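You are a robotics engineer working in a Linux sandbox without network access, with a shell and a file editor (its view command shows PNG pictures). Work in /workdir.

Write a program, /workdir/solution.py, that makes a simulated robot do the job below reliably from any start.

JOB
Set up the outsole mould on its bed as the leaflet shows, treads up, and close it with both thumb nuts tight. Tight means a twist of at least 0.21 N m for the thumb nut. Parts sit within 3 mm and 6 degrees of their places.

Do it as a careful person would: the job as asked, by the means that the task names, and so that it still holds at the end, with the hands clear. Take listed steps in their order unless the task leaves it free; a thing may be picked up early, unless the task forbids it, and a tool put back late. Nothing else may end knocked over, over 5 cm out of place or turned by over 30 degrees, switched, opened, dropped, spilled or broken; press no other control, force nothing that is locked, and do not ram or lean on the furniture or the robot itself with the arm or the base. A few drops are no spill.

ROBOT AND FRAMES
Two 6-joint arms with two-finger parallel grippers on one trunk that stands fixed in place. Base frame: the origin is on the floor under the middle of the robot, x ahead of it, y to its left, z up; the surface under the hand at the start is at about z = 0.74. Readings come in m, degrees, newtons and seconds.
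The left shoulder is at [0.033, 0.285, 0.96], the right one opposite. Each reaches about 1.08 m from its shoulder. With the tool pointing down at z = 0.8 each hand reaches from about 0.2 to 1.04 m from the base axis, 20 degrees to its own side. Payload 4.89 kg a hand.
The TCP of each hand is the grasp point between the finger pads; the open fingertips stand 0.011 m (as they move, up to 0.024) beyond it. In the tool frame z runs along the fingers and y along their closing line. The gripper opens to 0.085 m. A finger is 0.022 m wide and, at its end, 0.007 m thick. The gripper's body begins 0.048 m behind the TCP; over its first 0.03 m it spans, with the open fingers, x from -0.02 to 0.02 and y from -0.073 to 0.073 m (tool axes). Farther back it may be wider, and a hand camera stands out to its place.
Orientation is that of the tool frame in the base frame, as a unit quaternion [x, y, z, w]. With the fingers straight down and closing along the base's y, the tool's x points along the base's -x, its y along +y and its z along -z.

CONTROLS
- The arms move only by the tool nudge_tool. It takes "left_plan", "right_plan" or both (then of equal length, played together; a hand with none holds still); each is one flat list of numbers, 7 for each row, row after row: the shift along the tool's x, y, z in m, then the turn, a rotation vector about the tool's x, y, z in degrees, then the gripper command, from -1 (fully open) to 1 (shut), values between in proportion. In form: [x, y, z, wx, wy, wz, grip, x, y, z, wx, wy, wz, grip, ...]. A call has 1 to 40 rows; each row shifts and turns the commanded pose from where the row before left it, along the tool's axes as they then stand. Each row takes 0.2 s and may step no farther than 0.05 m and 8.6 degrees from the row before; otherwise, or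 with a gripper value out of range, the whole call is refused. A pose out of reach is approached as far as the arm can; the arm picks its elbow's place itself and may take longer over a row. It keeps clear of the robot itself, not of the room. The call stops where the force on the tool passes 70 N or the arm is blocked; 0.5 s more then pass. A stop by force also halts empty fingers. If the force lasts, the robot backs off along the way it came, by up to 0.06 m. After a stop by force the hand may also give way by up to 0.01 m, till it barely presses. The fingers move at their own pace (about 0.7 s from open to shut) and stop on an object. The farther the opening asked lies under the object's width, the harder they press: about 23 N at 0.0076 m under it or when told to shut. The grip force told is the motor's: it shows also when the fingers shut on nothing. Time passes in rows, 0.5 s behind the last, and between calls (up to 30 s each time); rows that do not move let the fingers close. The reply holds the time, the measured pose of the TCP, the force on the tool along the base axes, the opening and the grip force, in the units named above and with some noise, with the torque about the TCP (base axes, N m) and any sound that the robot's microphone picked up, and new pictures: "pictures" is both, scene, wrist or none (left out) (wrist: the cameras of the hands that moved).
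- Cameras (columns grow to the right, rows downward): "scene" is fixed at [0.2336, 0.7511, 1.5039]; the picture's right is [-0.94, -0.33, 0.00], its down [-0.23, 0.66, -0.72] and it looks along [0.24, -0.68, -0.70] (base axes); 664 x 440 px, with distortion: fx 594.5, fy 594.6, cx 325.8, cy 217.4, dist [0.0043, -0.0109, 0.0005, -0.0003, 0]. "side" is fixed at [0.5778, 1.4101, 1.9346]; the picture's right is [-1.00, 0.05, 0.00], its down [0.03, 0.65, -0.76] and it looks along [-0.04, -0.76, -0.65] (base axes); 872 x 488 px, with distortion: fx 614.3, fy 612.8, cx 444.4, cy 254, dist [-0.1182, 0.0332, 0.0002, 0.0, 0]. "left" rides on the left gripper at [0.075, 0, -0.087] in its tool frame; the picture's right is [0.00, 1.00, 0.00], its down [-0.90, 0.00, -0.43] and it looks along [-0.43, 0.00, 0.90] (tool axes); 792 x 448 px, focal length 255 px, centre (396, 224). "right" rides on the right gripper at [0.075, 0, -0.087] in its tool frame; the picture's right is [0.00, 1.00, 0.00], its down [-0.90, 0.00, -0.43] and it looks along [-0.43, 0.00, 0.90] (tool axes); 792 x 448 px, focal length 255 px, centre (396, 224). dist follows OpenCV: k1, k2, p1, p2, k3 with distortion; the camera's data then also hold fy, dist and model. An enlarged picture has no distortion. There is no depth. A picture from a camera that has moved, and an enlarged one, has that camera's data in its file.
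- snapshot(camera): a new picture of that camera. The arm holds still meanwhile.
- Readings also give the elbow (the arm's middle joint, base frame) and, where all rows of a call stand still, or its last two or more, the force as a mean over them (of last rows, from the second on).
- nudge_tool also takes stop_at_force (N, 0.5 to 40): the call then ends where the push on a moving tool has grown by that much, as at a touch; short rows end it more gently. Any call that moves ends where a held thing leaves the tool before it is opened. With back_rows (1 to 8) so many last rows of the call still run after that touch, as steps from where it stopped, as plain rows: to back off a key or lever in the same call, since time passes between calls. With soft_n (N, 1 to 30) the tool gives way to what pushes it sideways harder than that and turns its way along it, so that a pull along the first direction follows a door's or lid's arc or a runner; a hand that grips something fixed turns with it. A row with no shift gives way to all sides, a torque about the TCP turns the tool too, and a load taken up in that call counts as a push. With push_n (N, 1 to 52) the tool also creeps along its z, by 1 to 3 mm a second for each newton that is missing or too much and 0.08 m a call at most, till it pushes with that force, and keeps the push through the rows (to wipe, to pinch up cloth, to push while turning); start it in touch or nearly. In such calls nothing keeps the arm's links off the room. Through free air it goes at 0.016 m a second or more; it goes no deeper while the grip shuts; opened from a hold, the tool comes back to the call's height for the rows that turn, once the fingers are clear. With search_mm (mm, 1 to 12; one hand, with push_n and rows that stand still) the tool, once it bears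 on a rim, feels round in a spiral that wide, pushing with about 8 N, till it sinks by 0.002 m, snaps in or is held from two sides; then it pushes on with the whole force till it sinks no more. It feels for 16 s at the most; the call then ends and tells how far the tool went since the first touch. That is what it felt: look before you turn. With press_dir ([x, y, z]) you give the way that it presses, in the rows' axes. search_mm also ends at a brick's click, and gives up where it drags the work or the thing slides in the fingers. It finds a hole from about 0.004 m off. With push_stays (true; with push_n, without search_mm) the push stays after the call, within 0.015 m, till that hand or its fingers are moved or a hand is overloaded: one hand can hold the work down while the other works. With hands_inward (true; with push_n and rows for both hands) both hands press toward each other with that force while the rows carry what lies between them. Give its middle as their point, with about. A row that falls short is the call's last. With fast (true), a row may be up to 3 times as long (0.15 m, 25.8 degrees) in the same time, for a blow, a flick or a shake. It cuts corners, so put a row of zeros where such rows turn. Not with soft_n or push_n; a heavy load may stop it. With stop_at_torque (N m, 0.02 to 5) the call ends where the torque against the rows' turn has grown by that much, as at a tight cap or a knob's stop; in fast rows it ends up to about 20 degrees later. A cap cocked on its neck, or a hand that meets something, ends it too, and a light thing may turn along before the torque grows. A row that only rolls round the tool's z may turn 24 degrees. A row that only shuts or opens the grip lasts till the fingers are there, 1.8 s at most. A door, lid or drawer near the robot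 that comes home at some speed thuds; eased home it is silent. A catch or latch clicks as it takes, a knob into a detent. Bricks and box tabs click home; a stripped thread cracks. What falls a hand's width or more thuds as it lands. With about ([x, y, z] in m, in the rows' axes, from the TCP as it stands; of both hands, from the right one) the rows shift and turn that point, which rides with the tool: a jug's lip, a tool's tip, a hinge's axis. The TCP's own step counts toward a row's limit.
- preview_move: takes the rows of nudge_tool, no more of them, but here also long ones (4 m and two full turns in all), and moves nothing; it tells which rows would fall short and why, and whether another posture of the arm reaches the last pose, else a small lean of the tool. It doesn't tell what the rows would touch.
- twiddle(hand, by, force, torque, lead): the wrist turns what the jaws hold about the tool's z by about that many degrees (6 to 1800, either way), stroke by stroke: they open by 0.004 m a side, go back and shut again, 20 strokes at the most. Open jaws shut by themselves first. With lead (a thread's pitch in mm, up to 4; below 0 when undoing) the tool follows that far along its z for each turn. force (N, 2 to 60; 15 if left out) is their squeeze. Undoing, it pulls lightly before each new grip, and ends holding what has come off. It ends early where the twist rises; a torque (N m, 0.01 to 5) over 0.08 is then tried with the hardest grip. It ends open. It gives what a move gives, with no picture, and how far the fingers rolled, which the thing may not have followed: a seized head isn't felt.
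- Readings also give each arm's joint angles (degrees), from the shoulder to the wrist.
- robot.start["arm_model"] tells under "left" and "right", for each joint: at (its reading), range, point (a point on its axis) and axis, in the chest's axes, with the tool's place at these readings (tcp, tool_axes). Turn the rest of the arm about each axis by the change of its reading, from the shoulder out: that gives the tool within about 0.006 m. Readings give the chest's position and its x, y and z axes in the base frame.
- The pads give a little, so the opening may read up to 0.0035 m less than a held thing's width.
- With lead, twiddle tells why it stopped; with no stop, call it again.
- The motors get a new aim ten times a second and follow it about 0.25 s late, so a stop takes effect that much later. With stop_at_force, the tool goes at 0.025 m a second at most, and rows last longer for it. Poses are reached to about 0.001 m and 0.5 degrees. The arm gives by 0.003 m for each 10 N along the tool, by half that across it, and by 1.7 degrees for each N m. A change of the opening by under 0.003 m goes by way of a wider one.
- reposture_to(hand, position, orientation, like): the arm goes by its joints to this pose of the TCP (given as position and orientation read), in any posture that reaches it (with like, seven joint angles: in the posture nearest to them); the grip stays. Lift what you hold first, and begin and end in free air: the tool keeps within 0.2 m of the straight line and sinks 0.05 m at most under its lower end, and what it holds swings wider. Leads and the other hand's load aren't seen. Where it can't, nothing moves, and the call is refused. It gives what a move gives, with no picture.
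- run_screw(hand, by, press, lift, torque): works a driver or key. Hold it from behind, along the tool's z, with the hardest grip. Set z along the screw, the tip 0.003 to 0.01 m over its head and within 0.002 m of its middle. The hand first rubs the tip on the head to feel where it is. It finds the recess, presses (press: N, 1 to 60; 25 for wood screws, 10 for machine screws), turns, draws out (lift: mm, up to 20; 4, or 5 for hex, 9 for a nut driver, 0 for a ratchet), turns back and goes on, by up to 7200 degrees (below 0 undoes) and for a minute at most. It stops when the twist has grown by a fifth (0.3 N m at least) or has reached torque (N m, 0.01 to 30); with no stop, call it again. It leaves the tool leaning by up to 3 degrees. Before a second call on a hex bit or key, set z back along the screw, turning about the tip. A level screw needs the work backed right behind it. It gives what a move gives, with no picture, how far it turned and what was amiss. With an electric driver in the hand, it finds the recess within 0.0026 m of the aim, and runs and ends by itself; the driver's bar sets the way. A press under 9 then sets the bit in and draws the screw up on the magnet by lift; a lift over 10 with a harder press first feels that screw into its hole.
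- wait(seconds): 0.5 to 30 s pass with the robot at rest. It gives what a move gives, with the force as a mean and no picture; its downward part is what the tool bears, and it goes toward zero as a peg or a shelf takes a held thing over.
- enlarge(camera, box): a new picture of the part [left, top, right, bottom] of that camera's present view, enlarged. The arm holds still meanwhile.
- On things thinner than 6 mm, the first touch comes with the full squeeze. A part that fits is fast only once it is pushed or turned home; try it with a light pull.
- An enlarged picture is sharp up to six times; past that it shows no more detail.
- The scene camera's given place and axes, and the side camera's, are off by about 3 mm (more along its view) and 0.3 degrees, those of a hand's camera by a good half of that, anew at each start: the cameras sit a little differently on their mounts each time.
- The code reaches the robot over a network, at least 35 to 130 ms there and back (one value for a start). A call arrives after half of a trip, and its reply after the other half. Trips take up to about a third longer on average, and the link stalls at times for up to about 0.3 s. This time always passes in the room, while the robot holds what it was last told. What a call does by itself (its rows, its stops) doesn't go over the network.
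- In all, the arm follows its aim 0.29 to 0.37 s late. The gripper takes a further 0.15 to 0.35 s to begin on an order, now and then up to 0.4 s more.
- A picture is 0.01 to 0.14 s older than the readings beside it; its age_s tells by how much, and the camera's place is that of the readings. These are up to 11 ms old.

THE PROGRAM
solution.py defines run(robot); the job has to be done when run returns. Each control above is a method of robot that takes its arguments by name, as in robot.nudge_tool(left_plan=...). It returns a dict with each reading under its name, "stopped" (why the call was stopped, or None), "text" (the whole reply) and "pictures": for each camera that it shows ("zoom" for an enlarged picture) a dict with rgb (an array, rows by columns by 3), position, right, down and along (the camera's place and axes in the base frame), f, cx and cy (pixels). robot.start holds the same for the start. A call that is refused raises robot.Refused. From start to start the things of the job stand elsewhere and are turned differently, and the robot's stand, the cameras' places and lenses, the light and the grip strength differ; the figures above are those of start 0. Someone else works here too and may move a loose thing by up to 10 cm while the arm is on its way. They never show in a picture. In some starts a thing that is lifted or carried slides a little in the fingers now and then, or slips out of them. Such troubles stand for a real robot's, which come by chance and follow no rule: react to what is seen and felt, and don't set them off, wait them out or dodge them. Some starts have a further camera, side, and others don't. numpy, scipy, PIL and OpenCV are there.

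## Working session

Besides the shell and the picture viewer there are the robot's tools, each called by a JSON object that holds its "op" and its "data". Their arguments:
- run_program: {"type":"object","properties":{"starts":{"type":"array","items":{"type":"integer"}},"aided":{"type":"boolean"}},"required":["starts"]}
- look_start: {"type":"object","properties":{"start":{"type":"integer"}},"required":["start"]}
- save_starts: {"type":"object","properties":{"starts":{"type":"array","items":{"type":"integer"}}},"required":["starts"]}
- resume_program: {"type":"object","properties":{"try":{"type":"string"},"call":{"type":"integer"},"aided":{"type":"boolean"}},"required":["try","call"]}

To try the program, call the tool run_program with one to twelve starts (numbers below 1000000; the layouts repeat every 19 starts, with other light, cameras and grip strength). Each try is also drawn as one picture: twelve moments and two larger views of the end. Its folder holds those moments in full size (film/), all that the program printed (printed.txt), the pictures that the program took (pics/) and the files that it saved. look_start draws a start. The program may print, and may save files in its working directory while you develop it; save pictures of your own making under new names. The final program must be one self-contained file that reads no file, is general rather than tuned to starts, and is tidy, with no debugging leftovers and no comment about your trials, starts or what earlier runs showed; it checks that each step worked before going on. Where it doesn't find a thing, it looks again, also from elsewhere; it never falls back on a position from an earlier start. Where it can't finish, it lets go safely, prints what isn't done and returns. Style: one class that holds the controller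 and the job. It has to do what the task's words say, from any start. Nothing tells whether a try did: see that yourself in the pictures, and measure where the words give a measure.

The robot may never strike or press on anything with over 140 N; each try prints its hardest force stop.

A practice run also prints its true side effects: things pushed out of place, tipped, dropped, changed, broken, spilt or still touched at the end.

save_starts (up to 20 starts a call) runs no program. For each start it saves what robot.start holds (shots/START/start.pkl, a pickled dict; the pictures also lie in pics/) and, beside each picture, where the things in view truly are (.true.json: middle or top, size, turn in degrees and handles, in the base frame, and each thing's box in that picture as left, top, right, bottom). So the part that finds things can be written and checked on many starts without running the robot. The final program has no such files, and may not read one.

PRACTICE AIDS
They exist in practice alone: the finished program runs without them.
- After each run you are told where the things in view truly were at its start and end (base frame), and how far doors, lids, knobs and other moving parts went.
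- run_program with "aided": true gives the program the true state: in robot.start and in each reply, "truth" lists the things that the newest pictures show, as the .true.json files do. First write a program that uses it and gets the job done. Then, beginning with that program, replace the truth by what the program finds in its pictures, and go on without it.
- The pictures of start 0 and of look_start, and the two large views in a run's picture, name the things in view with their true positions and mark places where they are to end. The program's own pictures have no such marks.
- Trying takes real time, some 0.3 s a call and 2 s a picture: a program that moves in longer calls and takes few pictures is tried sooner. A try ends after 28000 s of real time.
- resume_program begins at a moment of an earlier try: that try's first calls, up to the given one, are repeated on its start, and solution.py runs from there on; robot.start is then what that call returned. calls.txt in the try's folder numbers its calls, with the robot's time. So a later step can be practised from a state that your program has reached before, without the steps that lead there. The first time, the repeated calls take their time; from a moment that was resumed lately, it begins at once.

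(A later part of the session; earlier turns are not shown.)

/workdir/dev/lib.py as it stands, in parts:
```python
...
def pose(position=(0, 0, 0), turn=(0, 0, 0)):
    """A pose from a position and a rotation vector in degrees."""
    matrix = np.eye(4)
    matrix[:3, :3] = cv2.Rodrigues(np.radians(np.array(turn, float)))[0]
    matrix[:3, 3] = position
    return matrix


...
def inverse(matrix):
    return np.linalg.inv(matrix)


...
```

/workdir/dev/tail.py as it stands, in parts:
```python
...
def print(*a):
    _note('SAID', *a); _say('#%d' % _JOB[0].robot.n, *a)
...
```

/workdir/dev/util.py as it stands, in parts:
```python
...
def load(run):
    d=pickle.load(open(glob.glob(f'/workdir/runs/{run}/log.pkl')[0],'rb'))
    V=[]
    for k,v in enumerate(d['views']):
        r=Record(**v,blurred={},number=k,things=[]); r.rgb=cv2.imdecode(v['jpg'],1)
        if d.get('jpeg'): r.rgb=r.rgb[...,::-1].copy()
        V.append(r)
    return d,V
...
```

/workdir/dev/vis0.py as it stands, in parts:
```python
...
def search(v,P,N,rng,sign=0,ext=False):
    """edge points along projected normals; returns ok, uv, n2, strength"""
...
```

```bash
cd /workdir/runs; for s in 100 102 107; do echo == $s; grep -E "twidd|TEXT|SITS thumb|= twist" 014_start$s/log.txt | grep -v "joints allow" | cut -c1-330 | head -42; done
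```

```text
== 100
       #304 t=712 twidd r 0 {'by': 1080, 'lead': 1.25} -> <[619.9  67.9 825.3] [-119.3    0.1   -0.1]> w=45.3 g=0 F=[0.0, 0.05, 0.0] T=[0.0, 0.02, 0.02] 
          TEXT ['fingers rolled: 1050.0', 'strokes: 7']
      = twist [1050.0000, 0.0000] 
      SITS thumb nut 0.90 [0.01 0.02 3.55] [-0.27 -0.4  -0.  ]
       #322 t=812 twidd r 0 {'by': 1080, 'lead': 1.25} -> <[ 620.3 -167.8  826.3] [-135.1   -0.2    0.9]> w=44.2 g=0 F=[0.07, 0.0, 0.1] T=[0.0, -0.02, 0.03] 
          TEXT ['fingers rolled: 1050.0', 'strokes: 7']
      = twist [1050.0000, 0.0000] 
      SITS thumb nut 0.84 [-0.32  0.13  3.56] [-0.1   0.84 -0.  ]
      #332 t=894 twidd r 0 {'by': np.float64(880.56457395283), 'lead': 1.25, 'torque': 0.35} -> <[ 620.3 -168.   823.9] [34.7  0.6 -0.3]> w=44.1 g=0 F=[0.15, -0.11, 0.13] T=[-0.03, 0.0, 0.01] 
         TEXT ['fingers rolled: 881.0', 'strokes: 7']
     = twist [881.0000, 0.0000] 
      SITS thumb nut 0.86 [-0.09  0.23  0.68] [-0.21  0.23 -0.  ]
      #342 t=975 twidd r 0 {'by': np.float64(877.3204031724956), 'lead': 1.25, 'torque': 0.35} -> <[620.   68.3 823.5] [52.5 -0.7  0.2]> w=45.1 g=0 F=[0.14, 0.19, 0.16] T=[0.02, -0.01, -0.02] 
         TEXT ['fingers rolled: 877.0', 'strokes: 7']
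     = twist [877.0000, 0.0000] 
      SITS thumb nut 0.84 [0.2  0.09 1.  ] [ 0.57 -0.52  0.  ]
      #352 t=1010 twidd r 0 {'by': 180, 'lead': 1.25, 'torque': 0.35} -> <[ 620.3 -168.   822.2] [15.1  0.3 -0.2]> w=45.1 g=0 F=[0.0, 0.09, 0.06] T=[0.01, 0.04, 0.03] 
         TEXT ['fingers rolled: 180.0', 'strokes: 3']
     = twist [180.0000, 0.0000] 
      SITS thumb nut 0.87 [-0.22 -0.11  0.08] [-0.9   0.26 -0.  ]
      #362 t=1046 twidd r 0 {'by': 180, 'lead': 1.25, 'torque': 0.35} -> <[619.7  67.9 821.8] [30.3  0.3 -0.1]> w=44.5 g=0 F=[-0.01, -0.03, 0.01] T=[-0.02, 0.02, -0.03] 
         TEXT ['fingers rolled: 180.0', 'strokes: 3']
     = twist [180.0000, 0.0000] 
      SITS thumb nut 0.85 [ 0.1  -0.05  0.3 ] [-0.59 -0.48 -0.  ]
      #372 t=1089 twidd r 0 {'by': 180, 'lead': 1.25, 'torque': 0.35} -> <[ 619.9 -168.1  822.1] [22.   0.  -0.1]> w=44.9 g=0 F=[0.03, 0.12, -0.01] T=[0.01, -0.02, -0.01] the twist at the wrist rose to the torque asked for
         TEXT ['fingers rolled: 150.0', 'strokes: 4']
     = twist [150.0000, 0.3500] 
      SITS thumb nut 0.87 [-0.19  0.03 -0.19] [-0.73  0.57 -0.  ]
      #382 t=1125 twidd r 0 {'by': 180, 'lead': 1.25, 'torque': 0.35} -> <[619.9  67.9 821.3] [30.5 -0.3  0.1]> w=43.8 g=0 F=[0.01, -0.23, -0.22] T=[0.04, 0.0, -0.02] 
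         TEXT ['fingers rolled: 180.0', 'strokes: 3']
     = twist [180.0000, 0.0000] 
      SITS thumb nut 0.86 [-0.02  0.   -0.7 ] [ 0.01 -0.34 -0.  ]
      #392 t=1157 twidd r 0 {'by': 180, 'lead': 1.25, 'torque': 0.35} -> <[ 619.9 -167.9  821.8] [22.6  0.  -0. ]> w=45.1 g=0 F=[0.03, 0.11, -0.05] T=[0.02, -0.03, -0.01] the twist at the wrist rose to the torque asked for
         TEXT ['fingers rolled: 46.0', 'strokes: 2']
     = twist [46.0000, 0.3500] 
      SITS thumb nut 0.86 [-0.12 -0.11  0.25] [-0.81  0.57 -0.  ]
      #402 t=1194 twidd r 0 {'by': 180, 'lead': 1.25, 'torque': 0.35} -> <[620.1  68.  821.9] [30.6 -0.1  0.2]> w=44.0 g=0 F=[0.2, -0.04, -0.13] T=[-0.02, 0.01, 0.04] 
         TEXT ['fingers rolled: 180.0', 'strokes: 3']
     = twist [180.0000, 0.0000] 
      SITS thumb nut 0.87 [-0.03 -0.07 -0.08] [-0.05 -0.26  0.  ]
      #412 t=1250 twidd r 0 {'by': 180, 'lead': 1.25, 'torque': 0.35} -> <[ 619.9 -167.8  823. ] [-10.3  -0.3  -0.3]> w=45.1 g=0 F=[0.01, -0.02, 0.02] T=[0.01, 0.02, 0.0] 
         TEXT ['fingers rolled: 180.0', 'strokes: 6']
== 102
       #301 t=717 twidd r 0 {'by': 1080, 'lead': 1.25} -> <[770.1 118.2 826.1] [-120.1   -0.4    0.3]> w=45.2 g=0 F=[0.05, 0.03, -0.06] T=[0.0, 0.02, -0.02] 
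          TEXT ['fingers rolled: 1050.0', 'strokes: 7']
      = twist [1050.0000, 0.0000] 
      SITS thumb nut 0.86 [0.41 0.17 3.27] [ 0.2  -0.29 -0.  ]
       #319 t=819 twidd r 0 {'by': 1080, 'lead': 1.25} -> <[ 770.  -117.5  827.3] [-134.5    0.1   -0.7]> w=45.0 g=0 F=[-0.13, 0.01, -0.05] T=[0.01, 0.0, 0.0] 
          TEXT ['fingers rolled: 1050.0', 'strokes: 7']
      = twist [1050.0000, 0.0000] 
      SITS thumb nut 0.86 [0.4  0.09 3.64] [-0.04  0.28 -0.  ]
      #330 t=896 twidd l 0 {'by': np.float64(798.879130931189), 'lead': 1.25, 'torque': 0.35} -> <[770.2 118.  823.9] [-93.5  -0.2   0.4]> w=45.6 g=0 F=[-0.18, -0.07, -0.14] T=[0.02, 0.0, -0.01] 
         TEXT ['fingers rolled: 799.0', 'strokes: 6']
     = twist [799.0000, 0.0000] 
      SITS thumb nut 0.92 [0.24 0.04 0.95] [-0.51 -0.24  0.  ]
      #341 t=984 twidd r 0 {'by': np.float64(904.6152348403124), 'lead': 1.25, 'torque': 0.35} -> <[ 769.9 -117.7  824.3] [11.1 -0.3 -0.7]> w=45.2 g=0 F=[-0.14, -0.07, 0.13] T=[-0.03, -0.02, 0.0] 
         TEXT ['fingers rolled: 905.0', 'strokes: 7']
     = twist [905.0000, 0.0000] 
      SITS thumb nut 0.88 [-0.26 -0.01  0.01] [-0.46  0.33 -0.  ]
      #352 t=1024 twidd l 0 {'by': 180, 'lead': 1.25, 'torque': 0.35} -> <[769.5 118.4 822.4] [-14.8  -0.   -0.2]> w=44.3 g=0 F=[-0.06, 0.06, 0.11] T=[-0.02, -0.02, -0.01] 
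         TEXT ['fingers rolled: 180.0', 'strokes: 3']
     = twist [180.0000, 0.0000] 
      SITS thumb nut 0.89 [0.1  0.12 0.51] [-0.6  -0.33 -0.  ]
      #363 t=1065 twidd r 0 {'by': 180, 'lead': 1.25, 'torque': 0.35} -> <[ 769.6 -117.9  825.3] [15.1  0.3 -0.2]> w=44.3 g=0 F=[-0.06, -0.07, -0.07] T=[0.01, 0.0, 0.01] 
         TEXT ['fingers rolled: 180.0', 'strokes: 3']
     = twist [180.0000, 0.0000] 
      SITS thumb nut 0.87 [-0.38 -0.25 -0.  ] [-0.63  0.61 -0.  ]
      #374 t=1106 twidd l 0 {'by': 180, 'lead': 1.25, 'torque': 0.35} -> <[770.4 118.  822.6] [-14.3   0.1  -0.2]> w=44.2 g=0 F=[-0.36, 0.0, -0.14] T=[0.01, 0.0, 0.0] 
         TEXT ['fingers rolled: 180.0', 'strokes: 3']
     = twist [180.0000, 0.0000] 
      SITS thumb nut 0.90 [0.1  0.1  0.23] [-0.61 -0.2  -0.  ]
      #385 t=1156 twidd r 0 {'by': 180, 'lead': 1.25, 'torque': 0.35} -> <[ 770.  -117.6  820.7] [43.4 -0.1 -0.4]> w=43.9 g=0 F=[0.03, 0.01, 0.0] T=[-0.01, -0.02, 0.0] the twist at the wrist rose to the torque asked for
         TEXT ['fingers rolled: 150.0', 'strokes: 4']
     = twist [150.0000, 0.3500] 
      SITS thumb nut 0.86 [ 0.03 -0.23  0.33] [ 0.02 -1.19  0.  ]
      #396 t=1191 twidd l 0 {'by': 180, 'lead': 1.25, 'torque': 0.35} -> <[769.6 118.4 821.7] [-20.   -0.   -0.2]> w=44.6 g=0 F=[-0.17, -0.05, -0.1] T=[-0.01, 0.02, 0.03] the twist at the wrist rose to the torque asked for
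         TEXT ['fingers rolled: 0.0', 'strokes: 2']
     = twist [0.0000, 0.3500] 
      SITS thumb nut 0.87 [ 0.29  0.06 -0.21] [-0.62 -0.27 -0.  ]
      #407 t=1240 twidd r 0 {'by': 180, 'lead': 1.25, 'torque': 0.35} -> <[ 770.4 -117.4  820.3] [14.4  0.3 -0.8]> w=44.9 g=0 F=[0.09, -0.14, 0.0] T=[0.02, 0.01, 0.0] 
         TEXT ['fingers rolled: 180.0', 'strokes: 4']
     = twist [180.0000, 0.0000] 
      SITS thumb nut 0.90 [-0.32 -0.   -0.34] [-0.05  0.4  -0.  ]
      #418 t=1291 twidd l 0 {'by': 180, 'lead': 1.25, 'torque': 0.35} -> <[769.8 118.5 821.8] [-19.   -0.2  -0.2]> w=43.9 g=0 F=[-0.08, 0.05, 0.01] T=[0.0, 0.0, -0.03] 
         TEXT ['fingers rolled: 180.0', 'strokes: 4']
== 107
       #443 t=1020 twidd l 0 {'by': 1080, 'lead': 1.25} -> <[670.1 118.3 826.6] [-164.1    0.1   -0.1]> w=45.1 g=0 F=[-0.13, 0.14, -0.04] T=[-0.03, 0.01, 0.0] 
          TEXT ['fingers rolled: 1050.0', 'strokes: 7']
      = twist [1050.0000, 0.0000] 
      SITS thumb nut 0.81 [-0.07  0.19  3.56] [ 0.27 -0.07 -0.  ]
       #462 t=1126 twidd r 0 {'by': 1080, 'lead': 1.25} -> <[ 669.8 -117.5  825.2] [-134.8   -0.6   -0.1]> w=43.8 g=0 F=[-0.1, 0.03, 0.08] T=[0.01, 0.01, 0.01] 
          TEXT ['fingers rolled: 1050.0', 'strokes: 7']
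      = twist [1050.0000, 0.0000] 
      SITS thumb nut 0.85 [-0.02  0.07  3.72] [-0.81  0.32 -0.  ]
      #472 t=1209 twidd r 0 {'by': np.float64(881.4618986179942), 'lead': 1.25, 'torque': 0.35} -> <[670.2 118.2 824.3] [48.9  0.9 -0.2]> w=44.1 g=0 F=[-0.05, 0.09, 0.15] T=[-0.01, 0.0, -0.01] 
         TEXT ['fingers rolled: 882.0', 'strokes: 7']
     = twist [882.0000, 0.0000] 
      SITS thumb nut 0.81 [0.1  0.05 0.84] [ 0.24 -0.69  0.  ]
      #482 t=1291 twidd r 0 {'by': np.float64(927.957131099751), 'lead': 1.25, 'torque': 0.35} -> <[ 670.1 -117.3  824.2] [-13.3  -0.6   0.1]> w=43.8 g=0 F=[0.1, 0.08, 0.12] T=[0.01, -0.04, -0.03] 
         TEXT ['fingers rolled: 928.0', 'strokes: 7']
     = twist [928.0000, 0.0000] 
      SITS thumb nut 0.90 [-0.27 -0.16  0.68] [-0.85  0.14 -0.  ]
      #492 t=1327 twidd r 0 {'by': 180, 'lead': 1.25, 'torque': 0.35} -> <[669.7 118.2 821.7] [30.  -0.1 -0.1]> w=45.5 g=0 F=[-0.16, 0.01, -0.12] T=[0.02, -0.02, 0.0] 
         TEXT ['fingers rolled: 180.0', 'strokes: 3']
     = twist [180.0000, 0.0000] 
      SITS thumb nut 0.82 [ 0.32 -0.3   0.28] [-0.69 -0.63  0.  ]
      #502 t=1361 twidd r 0 {'by': 180, 'lead': 1.25, 'torque': 0.35} -> <[ 670.2 -117.8  822.4] [15.1  0.1 -0.1]> w=44.9 g=0 F=[-0.07, -0.02, -0.24] T=[0.0, 0.03, -0.01] 
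         TEXT ['fingers rolled: 180.0', 'strokes: 3']
     = twist [180.0000, 0.0000] 
      SITS thumb nut 0.87 [-0.   -0.28 -0.1 ] [-0.83  0.47 -0.  ]
      #512 t=1397 twidd r 0 {'by': 180, 'lead': 1.25, 'torque': 0.35} -> <[670.2 118.5 821.5] [29.9  0.1 -0.2]> w=45.4 g=0 F=[0.07, 0.14, 0.04] T=[-0.02, 0.01, -0.01] 
         TEXT ['fingers rolled: 180.0', 'strokes: 3']
     = twist [180.0000, 0.0000] 
      SITS thumb nut 0.83 [ 0.05 -0.11 -0.15] [-0.18 -0.43  0.  ]
      #522 t=1440 twidd r 0 {'by': 180, 'lead': 1.25, 'torque': 0.35} -> <[ 671.  -117.3  821.9] [20.   0.2 -0.2]> w=44.1 g=0 F=[-0.18, -0.22, -0.11] T=[-0.01, 0.0, 0.01] the twist at the wrist rose to the torque asked for
         TEXT ['fingers rolled: 150.0', 'strokes: 4']
     = twist [150.0000, 0.3500] 
      SITS thumb nut 0.89 [-0.13 -0.09 -0.64] [-0.16  0.66 -0.  ]
      #532 t=1476 twidd r 0 {'by': 180, 'lead': 1.25, 'torque': 0.35} -> <[669.7 118.2 822.1] [30.3  0.1 -0.1]> w=45.4 g=0 F=[-0.02, -0.03, 0.18] T=[0.03, -0.03, -0.01] 
         TEXT ['fingers rolled: 180.0', 'strokes: 3']
     = twist [180.0000, 0.0000] 
      SITS thumb nut 0.84 [ 0.21 -0.05 -0.25] [-0.14 -0.56  0.  ]
      #542 t=1512 twidd r 0 {'by': 180, 'lead': 1.25, 'torque': 0.35} -> <[ 670.3 -117.6  822.6] [15.5 -0.2 -0.1]> w=44.3 g=0 F=[0.26, 0.03, 0.4] T=[0.0, -0.02, 0.05] 
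         TEXT ['fingers rolled: 180.0', 'strokes: 3']
     = twist [180.0000, 0.0000] 
      SITS thumb nut 0.89 [-0.22 -0.01 -0.31] [-0.18  0.72 -0.  ]
      #552 t=1548 twidd r 0 {'by': 180, 'lead': 1.25, 'torque': 0.35} -> <[669.9 118.3 822.9] [29.9  0.1 -0.2]> w=45.1 g=0 F=[-0.15, -0.06, -0.01] T=[0.03, -0.04, 0.02] 
         TEXT ['fingers rolled: 180.0', 'strokes: 3']
```

```bash
cd /workdir/runs; tail -30 014_start103/log.txt | cut -c1-250
```

```text
     #125 view52
     #126 t=262 nudge r 9  -> <[ 429.6 -281.3  874.7] [  0.2  -0.3 -29.9]> w=84.9 g=0 F=[-0.37, -0.12, 0.34] T=[0.0, 0.02, -0.01] 
        TEXT ["right joints allow a turn about the tool's z of: [170.0, -170.0]"]
     #127 view53
     #128 t=265 nudge r 9  -> <[ 489.5 -351.   868.7] [ 0.3  0.1 -0.2]> w=84.9 g=0 F=[0.31, 0.12, -0.11] T=[0.02, -0.01, -0.02] 
        TEXT ["right joints allow a turn about the tool's z of: [180.0, -160.0]"]
     #129 view54
     PART toe insert<[ 643.9 -507.5  740. ] [ 0.   0.  72.3]>
     PART size button<[ 468.5 -194.2  740. ] [-0. -0. -0.]>
     PART blue side ring<[658.  375.7 740. ] [ -0.  -0. -92.]>
     PART sprue bush<[343.  -70.9 740. ] [ 0.  0. -0.]>
     PART thumb nut<[414.8 -30.8 740. ] [-0.  0.  0.]>
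     PART lid<[806.4 358.9 740. ] [  0.   -0.  105.8]>
     PART arch insert<[703.2 -97.8 740. ] [ -0.    0.  139.7]>
     PART yellow side ring<[444.7 180.7 740. ] [ 0.  -0.   1.5]>
     PART thumb nut<[ 689.8 -278.1  740. ] [ 0.  0. -0.]>
     PART guide pin<[444.5  22.7 740. ] [ 0.  0. -0.]>
     PART guide pin<[ 462.7 -244.6  740. ] [ 0.  0. -0.]>
     PART guide pin<[ 561.1 -248.7  740. ] [0. 0. 0.]>
     PART guide pin<[ 560.1 -188.6  740. ] [-0.  0.  0.]>
  SAID Stopping: index 0 is out of bounds for axis 0 with size 0.
  let_go
   release
    #130 t=276 nudge r 2  -> <[ 489.4 -351.   868.7] [ 0.3  0.1 -0.2]> w=84.9 g=0 F=[-0.08, 0.18, 0.18] T=[0.02, -0.03, 0.0] 
       TEXT ["right joints allow a turn about the tool's z of: [180.0, -160.0]"]
  #131 t=278 nudge r 10  -> <[ 329.6 -389.5 1000.9] [-0.2  0.1  0.3]> w=84.9 g=0 F=[-0.44, 0.12, 0.12] T=[0.01, -0.03, -0.01] 
     TEXT ["right joints allow a turn about the tool's z of: [190.0, -150.0]"]
  SAID Not done: the heel insert is not in its place; the toe insert is not in its place; the arch insert is not in its place; the size button is not in its place; the guide pin is not in its place; the guide pin is not in its place; the guide pin is
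 = run None (119.6s)
 bed <[569.8   0.1 739.9] [ -0.   0. -90.]> {'left': '<[ 1.3 -1.5 -1. ] [-0.   0.1  0. ]>', 'right': '<[ 0.2 -1.3 -1.8] [-0.1 -0.3  0.2]>'}
```

```bash
cd /workdir/dev; cat > t28.py <<'EOF'
from util import *
import sys,re
for run in sys.argv[1:]:
    d=pickle.load(open(f'/workdir/runs/{run}/log.pkl','rb')); V=d['views']
    L=open(f'/workdir/runs/{run}/log.txt').read().split('\n')
    print(run); out={1:[],-1:[]}
    for i,l in enumerate(L):
        m=re.search(r'#(\d+) t=(\d+) twidd (.) .*?<\[ *([-\d.]+) +([-\d.]+) +([-\d.]+) *\]',l)
        if not m: continue
        n=int(m[1]); p=np.array([float(m[k]) for k in (4,5,6)])/1e3
        def tr(vs):
            for v in vs:
                if v['truth']:
                    T=v['truth'][0]; T=T['things'] if isinstance(T,dict) else T
                    c=[t for t in T if t['name']=='thumb nut' and np.linalg.norm(np.array(t['centre'][:2])-p[:2])<0.01]
                    if c: return c[0]
        a=tr([v for v in V if v['call']<n][::-1]); b=tr([v for v in V if v['call']>n])
        r=re.search(r'rolled: ([-\d.]+).*strokes: (\d+)',L[i+1])
        why=l.split(']')[-1].strip()
        out[1 if (inverse(d['bed'])@pose(p))[0,3]>0 else -1].append('%s%d/%s:%s%s'%(m[3],float(r[1]),r[2],'%d'%((a['yaw']-b['yaw']+20)%360-20) if a and b else '?','!' if 'asked' in why else '('+why+')' if why else ''))
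    for k in out: print('  ',' '.join(out[k]))
EOF
python3 t28.py 014_start10{0,1,2,4,5,6,7}
```

```text
014_start100
   r1050/7:336 r881/7:155 r180/3:180 r150/4:82! r46/2:0! r180/6:1 r180/7:0 r42/2:0!
   r1050/7:328 r877/7:158 r180/3:180 r180/3:75 r180/3:1 r0/2:0! r0/2:0!
014_start101
   l1050/7:329 l830/6:106 l180/3:179 l123/3:136! l100/3:1! l180/6:1 l106/3:1! l100/3:0! l49/2:0!
   r1050/7:331 l908/7:191 l180/3:180 l55/2:40! l9/2:1! l9/2:1! l9/2:0! l9/2:0!
014_start102
   r1050/7:328 r905/7:185 r180/3:181 r150/4:49! r180/4:1 r180/5:1 r151/6:1! r180/5:1 r151/5:1! r180/4:1 r180/5:0 r180/4:1 r180/4:0 r180/4:1 r180/4:0 r180/5:1 r180/6:0 r180/6:1 r180/4:0 r180/5:0 r152/6:0! r180/4:1 r16/2:0! r16/2:0! r152/6:0! r151/6:0! r180/6:1 r151/6:0! r19/2:0! r180/5:0 r180/6:1 r65/2:0! r19/2:0! r151/5:0! r180/5:0 r180/4:1 r19/2:0! r20/2:0! r180/5:0 r180/4:0 r180/5:0 r151/6:0! r180/6:1 r19/2:0!
   r1050/7:332 l799/6:79 l180/3:182 l180/3:152 l0/2:0! l180/4:1 l180/4:1 l1/2:0! l0/2:0! l180/4:0 l152/5:1! l151/6:1! l180/4:0 l41/2:0! l180/4:1 l180/5:0 l180/4:1 l180/4:0 l180/4:1 l180/4:0 l180/4:0 l180/6:1 l180/4:0 l180/4:1 l180/4:0 l8/2:0! l180/5:0 l151/5:1! l180/6:0 l180/4:0 l180/5:1 l180/4:0 l180/4:0 l152/6:0! l180/5:0 l180/5:1 l180/6:0 l180/5:0 l180/6:0 l51/2:0! l180/5:1 l180/4:0 l180/6:0 l180/5:0 l16/2:0!
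014_start104
   r1050/7:320 r922/7:196 r180/3:180 r180/3:47 r180/5:2 r0/2:0!
   r1050/7:331 r977/7:258 r180/3:159 r151/5:1! r8/2:0!
014_start105
   r1050/7:331 r895/7:180 r180/3:180 r66/2:51! r8/2:2!
   r1050/7:321 r872/7:146 r301/4:303! r20/2:0! r39/2:0!
014_start106
   l1060/7:-20 l867/6:147 l243/3:243 l9/2:11!
   l1050/7:329 l831/6:111 l322/3:321 l20/2:0!
014_start107
   r1050/7:322 r928/7:203 r180/3:181 r150/4:36! r180/3:1 r91/3:0! r91/3:0! r91/3:1! r91/3:0! l180/4:1 l167/4:0! l167/4:1! l180/4:0 l46/2:0! l180/5:1 l168/4:0! l180/5:1 r180/3:0 r180/4:1 r180/3:0 r0/2:0! r180/4:1 r0/2:0! r180/4:0 r0/2:0! l104/3:0! l103/3:0! l180/4:1 l180/4:1 l180/4:0 l103/3:0! l103/3:0! l97/3:0! r0/2:0! r0/2:0! r180/4:0 r0/2:0!
   l1050/7:329 r882/7:167 r180/3:180 r180/3:70 r180/3:0 r180/3:1 r180/5:0 r180/4:1 r180/4:0 l180/4:0 l180/4:1 l180/4:0 l180/4:0 l180/4:1 l180/4:0 l180/4:1 l180/4:0 r66/2:0! r20/2:0! r180/3:1 r180/6:0 r180/3:0 r180/3:0 r180/3:0 r180/4:1 l180/4:0 l180/4:0 l180/4:0 l180/4:1 l180/4:0 l180/5:0 l180/5:0 l180/4:1 r180/3:0 r180/3:0 r180/4:0 r161/5:0! r46/2:0!
```

```bash
cd /workdir; cat dev/x_nut1.py dev/x_nut2.py | head -80; ls runs | tr '\n' ' '; grep -h "twidd" runs/01[0-3]*/log.txt | sed 's/.*T=/T=/' | sed 's/T=\[[^]]*\]//' | sed 's/[0-9.]\+/N/g' | sort | uniq -c
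```

```text
_say = __builtins__['print'] if isinstance(__builtins__, dict) else __builtins__.print
def run(robot):
    j = MouldSetter(robot); j.hand = 'right'
    def tq(n=4):
        T = []; F = []
        for _ in range(n):
            j.reading = robot.wait(seconds=0.5); T.append(j.reading['right_torque']); F.append(j.reading['right_contact_force'])
        return np.mean(T, 0), np.mean(F, 0)
    def show(tag, n=4):
        T, F = tq(n)
        _say(tag, 'yaw %.1f z %.1f w %.2f g %.1f' % (yaw_and_lean(j.tool)[0], j.tool[2, 3] * 1e3, j.reading['right_width'] * 1e3, j.reading['right_gripper_force']), 'T', np.round(T, 3), 'F', np.round(F, 1))
    def rows(r, **k):
        j.reading = robot.nudge_tool(right_plan=[float(x) for x in np.ravel(r)], **k)
        if j.reading['stopped']: _say('stopped', j.reading['stopped'])
    def pic():
        robot.enlarge(camera='right', box=[330, 170, 462, 245])
    _say(robot.start['text'])
    j.reading = robot.wait(seconds=1); _say(j.reading['text'])
    show('open', 8)
    robot.snapshot(camera='right')
    pic()
    rows([[0, 0, 0, 0, 0, 0, 1]] * 2); show('shut')
    for k in range(24):
        rows([[0, 0, 0, 0, 0, 2.0, 1]]); show('turn %d' % k, 3)
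        if k % 6 == 5: pic()
    rows([[0, 0, 0, 0, 0, 0, 0]] * 2); show('open'); pic()

_say = __builtins__['print'] if isinstance(__builtins__, dict) else __builtins__.print
def run(robot):
    j = MouldSetter(robot); j.hand = 'right'
    def tq(n=4):
        T = []; F = []
        for _ in range(n):
            j.reading = robot.wait(seconds=0.5); T.append(j.reading['right_torque']); F.append(j.reading['right_contact_force'])
        return np.mean(T, 0), np.mean(F, 0)
    def show(tag, n=4):
        T, F = tq(n)
        _say(tag, 't %.0f yaw %.1f z %.1f w %.2f g %.1f' % (j.reading['time_s'], yaw_and_lean(j.tool)[0], j.tool[2, 3] * 1e3, j.reading['right_width'] * 1e3, j.reading['right_gripper_force']), 'T', np.round(T, 3), 'F', np.round(F, 1))
        return T[2]
    def rows(r, **k):
        j.reading = robot.nudge_tool(right_plan=[float(x) for x in np.ravel(r)], **k)
        if j.reading['stopped']: _say('stopped', j.reading['stopped'], j.reading['right_torque'])
        return j.reading['stopped']
    def pic():
        robot.enlarge(camera='right', box=[330, 225, 462, 300])
    j.reading = robot.wait(seconds=1)
    rows([[0, 0, 0, 0, 0, -20, 0]] * 3)
    for stroke in range(10):
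        rows([[0, 0, 0, 0, 0, 0, 1]] * 2); show('shut', 1)
        st = rows([[0, 0, 1.25e-3 * 15 / 360, 0, 0, 15, 1]] * 10, stop_at_torque=0.18)
        t = show('stroke %d' % stroke)
        if t > 0.13: break
        rows([[0, 0, 0, 0, 0, 0, 0.1]])
        back = yaw_and_lean(j.tool)[0] - 60
        rows([[0, 0, 0, 0, 0, back / 7, 0.1]] * 7)
    pic()
    for k in range(20):
        rows([[0, 0, 0, 0, 0, 3.0, 1]]); show('turn %d' % k, 3)
        if k % 5 == 4: pic()
    rows([[0, 0, 0, 0, 0, 0, 0]] * 2); show('open'); pic()
002_start0 003_start0 004_start0 005_start0 006_start0 007_start1 007_start10 007_start17 007_start5 008_start0 008_start11 008_start12 008_start13 008_start14 008_start2 008_start3 008_start4 008_start6 008_start7 008_start8 008_start9 009_start0 009_start2 010_start0 011_start0 012_start0 013_start1 013_start10 013_start13 013_start15 013_start17 013_start2 013_start4 013_start7 014_start100 014_start101 014_start102 014_start103 014_start104 014_start105 014_start106 014_start107      62  
      9  it turns too hard, or the strokes slip, at about N N m
     11  the grip shut on nothing
      1  the jaws are shut, and hold nothing
      8  the twist at the wrist rose to the torque asked for
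```

```bash
cd /workdir/runs; for r in 010 011 012; do echo == $r; cat ${r}_start0/printed.txt | cut -c1-200 | tail -48; done; grep -h "strokes slip" 0*/log.txt | sed 's/.*twidd//' | cut -c1-260
```

```text
== 010
time_s: 975.6
left_position: [0.3303, 0.3905, 1.0001]
left_orientation: [0.002, 1.0, 0.0, 0.001]
left_contact_force: [0.4, -0.7, 1.3]
left_mean force: [0.14, -0.03, 0.0]
left_torque: [-0.01, 0.01, -0.01]
left_width: 0.0848
left_gripper_force: 0.1
left_joint angles: [-23.4, -36.3, 0.0, 135.2, 99.0, 89.9, -23.5]
left_elbow: [-0.1683, 0.316, 1.3023]
right_position: [0.5699, -0.1181, 0.8267]
right_orientation: [0.007, 1.0, 0.004, 0.003]
right_contact_force: [0.9, 1.3, 0.0]
right_mean force: [0.18, -0.11, -0.33]
right_torque: [-0.01, 0.01, 0.0]
right_width: 0.0442
right_gripper_force: 0.1
right_joint angles: [17.4, 26.9, 0.0, 106.9, 134.2, 89.6, 18.2]
right_elbow: [0.2396, -0.3569, 1.338]
chest position: [0.0, 0.0, 0.9599]
chest axes: [[1.0, 0.0, 0.0], [0.0, 1.0, 0.0], [0.0, 0.0, 1.0]]
open yaw -0.8 z 826.7 w 44.20 g 0.1 T [ 0.    0.01 -0.  ] F [0.3 0.1 0.1]
shut yaw -0.8 z 826.7 w 28.50 g 22.3 T [ 0.04  0.02 -0.01] F [ 0.1 -0.1 -0.1]
turn 0 yaw -2.7 z 826.7 w 28.50 g 22.4 T [-0.02 -0.03  0.05] F [ 0.1  0.4 -0.4]
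turn 1 yaw -4.7 z 826.7 w 28.50 g 22.5 T [-0.   -0.01  0.04] F [0.3 0.7 0.1]
turn 2 yaw -6.7 z 826.7 w 28.50 g 22.8 T [ 0.   -0.01  0.03] F [-0.2 -0.1 -0.4]
turn 3 yaw -8.7 z 826.7 w 28.50 g 22.7 T [-0.    0.    0.03] F [ 0.3 -0.3 -0.2]
turn 4 yaw -10.7 z 826.7 w 28.50 g 22.5 T [ 0.01 -0.    0.03] F [-0.2 -0.   0. ]
turn 5 yaw -12.6 z 826.7 w 28.50 g 22.6 T [-0.03  0.01  0.05] F [-0.2 -0.4 -0.6]
turn 6 yaw -14.9 z 826.7 w 28.90 g 22.6 T [0.01 0.03 0.04] F [-0.7 -0.6  0.3]
turn 7 yaw -17.0 z 826.7 w 28.90 g 23.1 T [-0.02  0.    0.05] F [ 0.1 -0.9  0.4]
turn 8 yaw -18.9 z 826.7 w 28.90 g 22.9 T [ 0.01 -0.    0.06] F [ 0.2 -0.4 -0.4]
turn 9 yaw -20.9 z 826.6 w 28.90 g 22.8 T [-0.   -0.02  0.03] F [0.4 0.2 0.3]
turn 10 yaw -23.0 z 826.6 w 28.90 g 22.8 T [-0.01 -0.01  0.05] F [ 0.1  0.2 -0.1]
turn 11 yaw -24.8 z 826.6 w 28.90 g 22.3 T [-0.   -0.    0.06] F [ 0.3 -0.1 -0.5]
turn 12 yaw -26.8 z 826.6 w 28.90 g 22.9 T [-0.02  0.01  0.05] F [ 0.3  0.2 -0. ]
turn 13 yaw -28.7 z 826.6 w 28.90 g 23.3 T [0.01 0.   0.05] F [0.  0.4 0. ]
turn 14 yaw -30.6 z 826.6 w 28.90 g 23.1 T [-0.02 -0.01  0.05] F [-0.4 -0.1  0.3]
turn 15 yaw -32.8 z 826.6 w 28.90 g 22.7 T [0.   0.01 0.04] F [-0.  -0.3  0.5]
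turn 16 yaw -34.8 z 826.6 w 28.90 g 23.0 T [0.01 0.01 0.07] F [ 0.1  0.5 -0.6]
turn 17 yaw -36.7 z 826.6 w 28.90 g 22.8 T [-0.01 -0.01  0.05] F [0.4 0.2 0.5]
turn 18 yaw -38.7 z 826.6 w 28.90 g 23.1 T [-0.02  0.01  0.03] F [-0.2  0.   0.4]
turn 19 yaw -40.7 z 826.6 w 28.90 g 23.0 T [0.01 0.01 0.06] F [ 0.   0.  -0.6]
turn 20 yaw -42.6 z 826.6 w 28.90 g 22.8 T [-0.02  0.01  0.06] F [0.4 0.2 0.2]
turn 21 yaw -44.4 z 826.6 w 28.90 g 22.9 T [-0.02  0.02  0.07] F [0.2 0.5 0.4]
turn 22 yaw -46.7 z 826.6 w 28.90 g 23.3 T [0.02 0.   0.07] F [-0.3  0.3  0.2]
turn 23 yaw -48.7 z 826.5 w 28.90 g 22.5 T [-0.03  0.03  0.05] F [-0.2 -0.5  0.1]
open yaw -49.1 z 826.6 w 43.50 g 0.0 T [ 0.02  0.01 -0.  ] F [-0.3 -0.4  0.3]
== 011
shut t 991 yaw 60.0 z 826.8 w 29.80 g 22.9 T [ 0.02  0.   -0.02] F [-0.1  0.6  0. ]
stopped stopped in row 3 (right hand): the torque grew by the amount asked; the commanded pose is now the measured one [0.0, -0.02, -0.19]
stroke 1 t 996 yaw 34.1 z 826.7 w 28.70 g 22.6 T [ 0.   -0.02 -0.03] F [-0.1  0.   0.3]
shut t 1002 yaw 60.3 z 826.9 w 29.70 g 23.6 T [-0.02  0.02  0.05] F [-0.6  0.4  0.2]
stopped stopped in row 2 (right hand): the torque grew by the amount asked; the commanded pose is now the measured one [-0.01, 0.03, -0.17]
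stroke 2 t 1008 yaw 54.7 z 826.9 w 28.30 g 23.6 T [ 0.01  0.01 -0.01] F [0.3 0.3 0.3]
shut t 1014 yaw 60.0 z 826.9 w 29.20 g 22.8 T [-0.01 -0.03  0.  ] F [ 0.9  1.  -0.3]
stopped stopped in row 3 (right hand): the torque grew by the amount asked; the commanded pose is now the measured one [0.03, 0.04, -0.21]
stroke 3 t 1019 yaw 45.4 z 826.9 w 28.50 g 22.6 T [ 0.01  0.04 -0.04] F [ 0.4 -0.4  0.3]
shut t 1025 yaw 59.9 z 827.0 w 29.90 g 22.8 T [-0.02 -0.02  0.01] F [ 0.8  0.1 -1.3]
stopped stopped in row 4 (right hand): the torque grew by the amount asked; the commanded pose is now the measured one [0.04, 0.07, -0.21]
stroke 4 t 1030 yaw 29.4 z 826.9 w 28.60 g 22.7 T [0.01 0.   0.02] F [ 0.3 -0.3  0.2]
shut t 1036 yaw 60.0 z 827.0 w 29.40 g 23.2 T [0.01 0.01 0.05] F [-0.4  0.3 -0.3]
stopped stopped in row 3 (right hand): the torque grew by the amount asked; the commanded pose is now the measured one [0.02, -0.02, -0.22]
stroke 5 t 1041 yaw 49.4 z 826.9 w 28.50 g 22.5 T [ 0.01  0.   -0.04] F [ 0.6 -0.4  0.3]
shut t 1047 yaw 59.7 z 827.0 w 29.50 g 23.4 T [ 0.   -0.03 -0.01] F [-0.8 -0.3  0.5]
stopped stopped in row 3 (right hand): the torque grew by the amount asked; the commanded pose is now the measured one [0.04, 0.04, -0.15]
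stroke 6 t 1053 yaw 40.7 z 826.9 w 28.40 g 23.1 T [-0.02  0.   -0.02] F [0.1 0.2 0.1]
shut t 1058 yaw 60.1 z 827.0 w 30.10 g 22.6 T [0.02 0.02 0.02] F [-0.2 -0.7  0.5]
stopped stopped in row 3 (right hand): the torque grew by the amount asked; the commanded pose is now the measured one [0.01, 0.03, -0.21]
stroke 7 t 1064 yaw 33.2 z 827.0 w 28.40 g 22.8 T [ 0.01  0.02 -0.05] F [0.2 0.3 0.2]
shut t 1070 yaw 60.0 z 827.1 w 29.40 g 22.5 T [0.02 0.01 0.03] F [1.2 0.2 0.7]
stopped stopped in row 2 (right hand): the torque grew by the amount asked; the commanded pose is now the measured one [0.0, -0.01, -0.22]
stroke 8 t 1076 yaw 57.9 z 827.1 w 28.40 g 22.4 T [0.01 0.01 0.01] F [-0.2  0.2 -0.3]
shut t 1082 yaw 60.1 z 827.2 w 28.90 g 22.4 T [ 0.03  0.02 -0.05] F [-0.3  0.4  0. ]
stopped stopped in row 3 (right hand): the torque grew by the amount asked; the commanded pose is now the measured one [0.02, -0.03, -0.24]
stroke 9 t 1087 yaw 54.3 z 827.2 w 28.90 g 22.4 T [-0.    0.   -0.05] F [-0.6 -0.4  0.1]
turn 0 t 1095 yaw 56.8 z 827.2 w 28.70 g 23.2 T [-0.02  0.04 -0.05] F [-0.8 -0.4  0.2]
turn 1 t 1099 yaw 54.0 z 827.3 w 28.50 g 22.5 T [-0.01  0.    0.04] F [-0.1  0.2  0.4]
turn 2 t 1103 yaw 50.9 z 827.3 w 28.60 g 23.1 T [-0.01 -0.01  0.06] F [0.  0.1 0.3]
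turn 3 t 1107 yaw 48.1 z 827.2 w 28.60 g 22.9 T [-0.04  0.03  0.08] F [ 0.1 -0.1  0.2]
turn 4 t 1111 yaw 45.0 z 827.2 w 28.60 g 22.9 T [-0.02 -0.01  0.05] F [ 0.3 -0.   0.3]
turn 5 t 1115 yaw 41.8 z 827.2 w 28.60 g 22.9 T [-0.08 -0.04  0.07] F [0.5 0.7 0. ]
turn 6 t 1120 yaw 38.9 z 827.2 w 28.60 g 22.5 T [0.03 0.   0.06] F [ 0.  -0.3  0.4]
turn 7 t 1124 yaw 35.9 z 827.2 w 28.60 g 22.4 T [0.02 0.   0.06] F [0.3 0.1 0.1]
turn 8 t 1128 yaw 33.1 z 827.2 w 28.60 g 22.0 T [ 0.   -0.01  0.04] F [ 0.  -0.2 -0.5]
turn 9 t 1132 yaw 30.3 z 827.2 w 28.60 g 22.7 T [-0.14 -0.01  0.16] F [-0.4  0.1 -0.2]
turn 10 t 1136 yaw 27.3 z 827.2 w 28.60 g 22.7 T [ 0.01 -0.01  0.1 ] F [-0.2  0.8  0. ]
turn 11 t 1140 yaw 24.0 z 827.2 w 28.60 g 22.2 T [-0.08 -0.01  0.12] F [ 0.2  0.3 -0.2]
turn 12 t 1144 yaw 21.1 z 827.2 w 28.60 g 22.7 T [-0.09 -0.03  0.07] F [ 0.4 -0.  -0.2]
turn 13 t 1148 yaw 18.2 z 827.2 w 28.60 g 22.4 T [ 0.02 -0.02  0.08] F [-0.1  0.7 -0. ]
turn 14 t 1152 yaw 15.1 z 827.2 w 28.60 g 22.8 T [0.04 0.   0.09] F [0.  0.4 0.4]
turn 15 t 1156 yaw 12.1 z 827.1 w 28.60 g 23.2 T [-0.07 -0.01  0.08] F [-0.1 -0.6  1. ]
turn 16 t 1160 yaw 9.1 z 827.1 w 28.60 g 22.3 T [0.01 0.   0.06] F [-0.1 -0.2  0.2]
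turn 17 t 1164 yaw 6.1 z 827.1 w 28.60 g 22.4 T [ 0.02 -0.03  0.07] F [-0.  -0.2 -0.2]
turn 18 t 1168 yaw 3.1 z 827.0 w 28.60 g 23.3 T [0.02 0.02 0.03] F [ 0.4  0.1 -0.1]
turn 19 t 1172 yaw -0.1 z 827.0 w 28.60 g 23.0 T [0.03 0.   0.09] F [-0.5  0.1  0. ]
open t 1178 yaw -0.1 z 827.0 w 43.10 g 0.1 T [-0.01 -0.01 -0.02] F [ 0.2 -0.2  0.3]
== 012
 r 0 {'hand': 'right', 'by': 1800, 'force': 15, 'torque': 0.3, 'lead': 1.25} -> <[570.2 118.3 824.6] [-18.3  -0.8   0.6]> w=43.8 g=0 F=[0.23, -0.02, -0.06] T=[-0.03, 0.0, -0.01] it turns too hard, or the strokes slip, at about 0.20 N m
          {'fingers rolled': 423.0, 'strokes': 5} ['fingers rolled: 423.0', 'strokes: 5', 'stopped: it turns too hard, or the strokes slip, at about 0.20 N m']
 r 0 {'hand': 'right', 'by': 1800, 'force': 15, 'torque': 0.3, 'lead': 1.25} -> <[ 570.1 -117.9  826.7] [-0.8  0.5 -0.3]> w=44.1 g=0 F=[0.07, 0.02, 0.08] T=[-0.02, -0.02, -0.01] it turns too hard, or the strokes slip, at about 0.24 N m
          {'fingers rolled': 567.0, 'strokes': 8} ['fingers rolled: 567.0', 'strokes: 8', 'stopped: it turns too hard, or the strokes slip, at about 0.24 N m']
 r 0 {'by': 1800, 'lead': 1.25} -> <[770.  118.1 821.2] [165.5   0.4   0.2]> w=43.3 g=0 F=[-0.04, 0.05, -0.09] T=[-0.02, -0.01, 0.0] it turns too hard, or the strokes slip, at about 0.69 N m
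 r 0 {'by': 1800, 'lead': 1.25} -> <[620.2 117.8 823.4] [127.    0.1  -0.6]> w=42.7 g=0 F=[0.0, -0.26, -0.08] T=[0.0, 0.0, -0.03] it turns too hard, or the strokes slip, at about 0.68 N m
 r 0 {'by': 1800, 'lead': 1.25} -> <[569.6 118.4 822.6] [-7.  -0.8  1.3]> w=44.1 g=0 F=[-0.16, 0.28, -0.25] T=[-0.03, 0.02, -0.01] it turns too hard, or the strokes slip, at about 0.20 N m
 r 0 {'by': 1800, 'lead': 1.25} -> <[ 569.4 -117.7  824.7] [10.3 -0.2 -1.2]> w=44.2 g=0 F=[-0.13, 0.06, -0.16] T=[-0.01, 0.03, 0.0] it turns too hard, or the strokes slip, at about 0.35 N m
 r 0 {'by': 1800, 'lead': 1.25} -> <[570.3  68.1 823. ] [123.2   0.5  -0.8]> w=43.2 g=0 F=[-0.01, -0.09, -0.1] T=[0.0, -0.03, -0.01] it turns too hard, or the strokes slip, at about 0.63 N m
 r 0 {'by': 1800, 'lead': 1.25} -> <[620.4 118.1 821.1] [138.2   0.6  -0.4]> w=42.6 g=0 F=[-0.03, 0.06, 0.05] T=[-0.01, 0.01, -0.01] it turns too hard, or the strokes slip, at about 0.63 N m
 r 0 {'by': 1800, 'lead': 1.25} -> <[769.9 118.1 823. ] [-29.8  -0.4   1.3]> w=44.2 g=0 F=[-0.02, 0.2, -0.19] T=[-0.02, 0.0, -0.03] it turns too hard, or the strokes slip, at about 0.19 N m
 r 0 {'by': 1800, 'lead': 1.25} -> <[ 770.  -117.9  823.8] [14.3 -0.4  0.4]> w=44.1 g=0 F=[-0.05, 0.05, -0.07] T=[-0.02, -0.02, -0.01] it turns too hard, or the strokes slip, at about 0.52 N m
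 r 0 {'by': 1800, 'lead': 1.25} -> <[769.8 117.9 820.5] [19.   0.2 -0.8]> w=43.8 g=0 F=[0.03, 0.17, 0.1] T=[-0.01, 0.01, 0.0] it turns too hard, or the strokes slip, at about 0.45 N m
```

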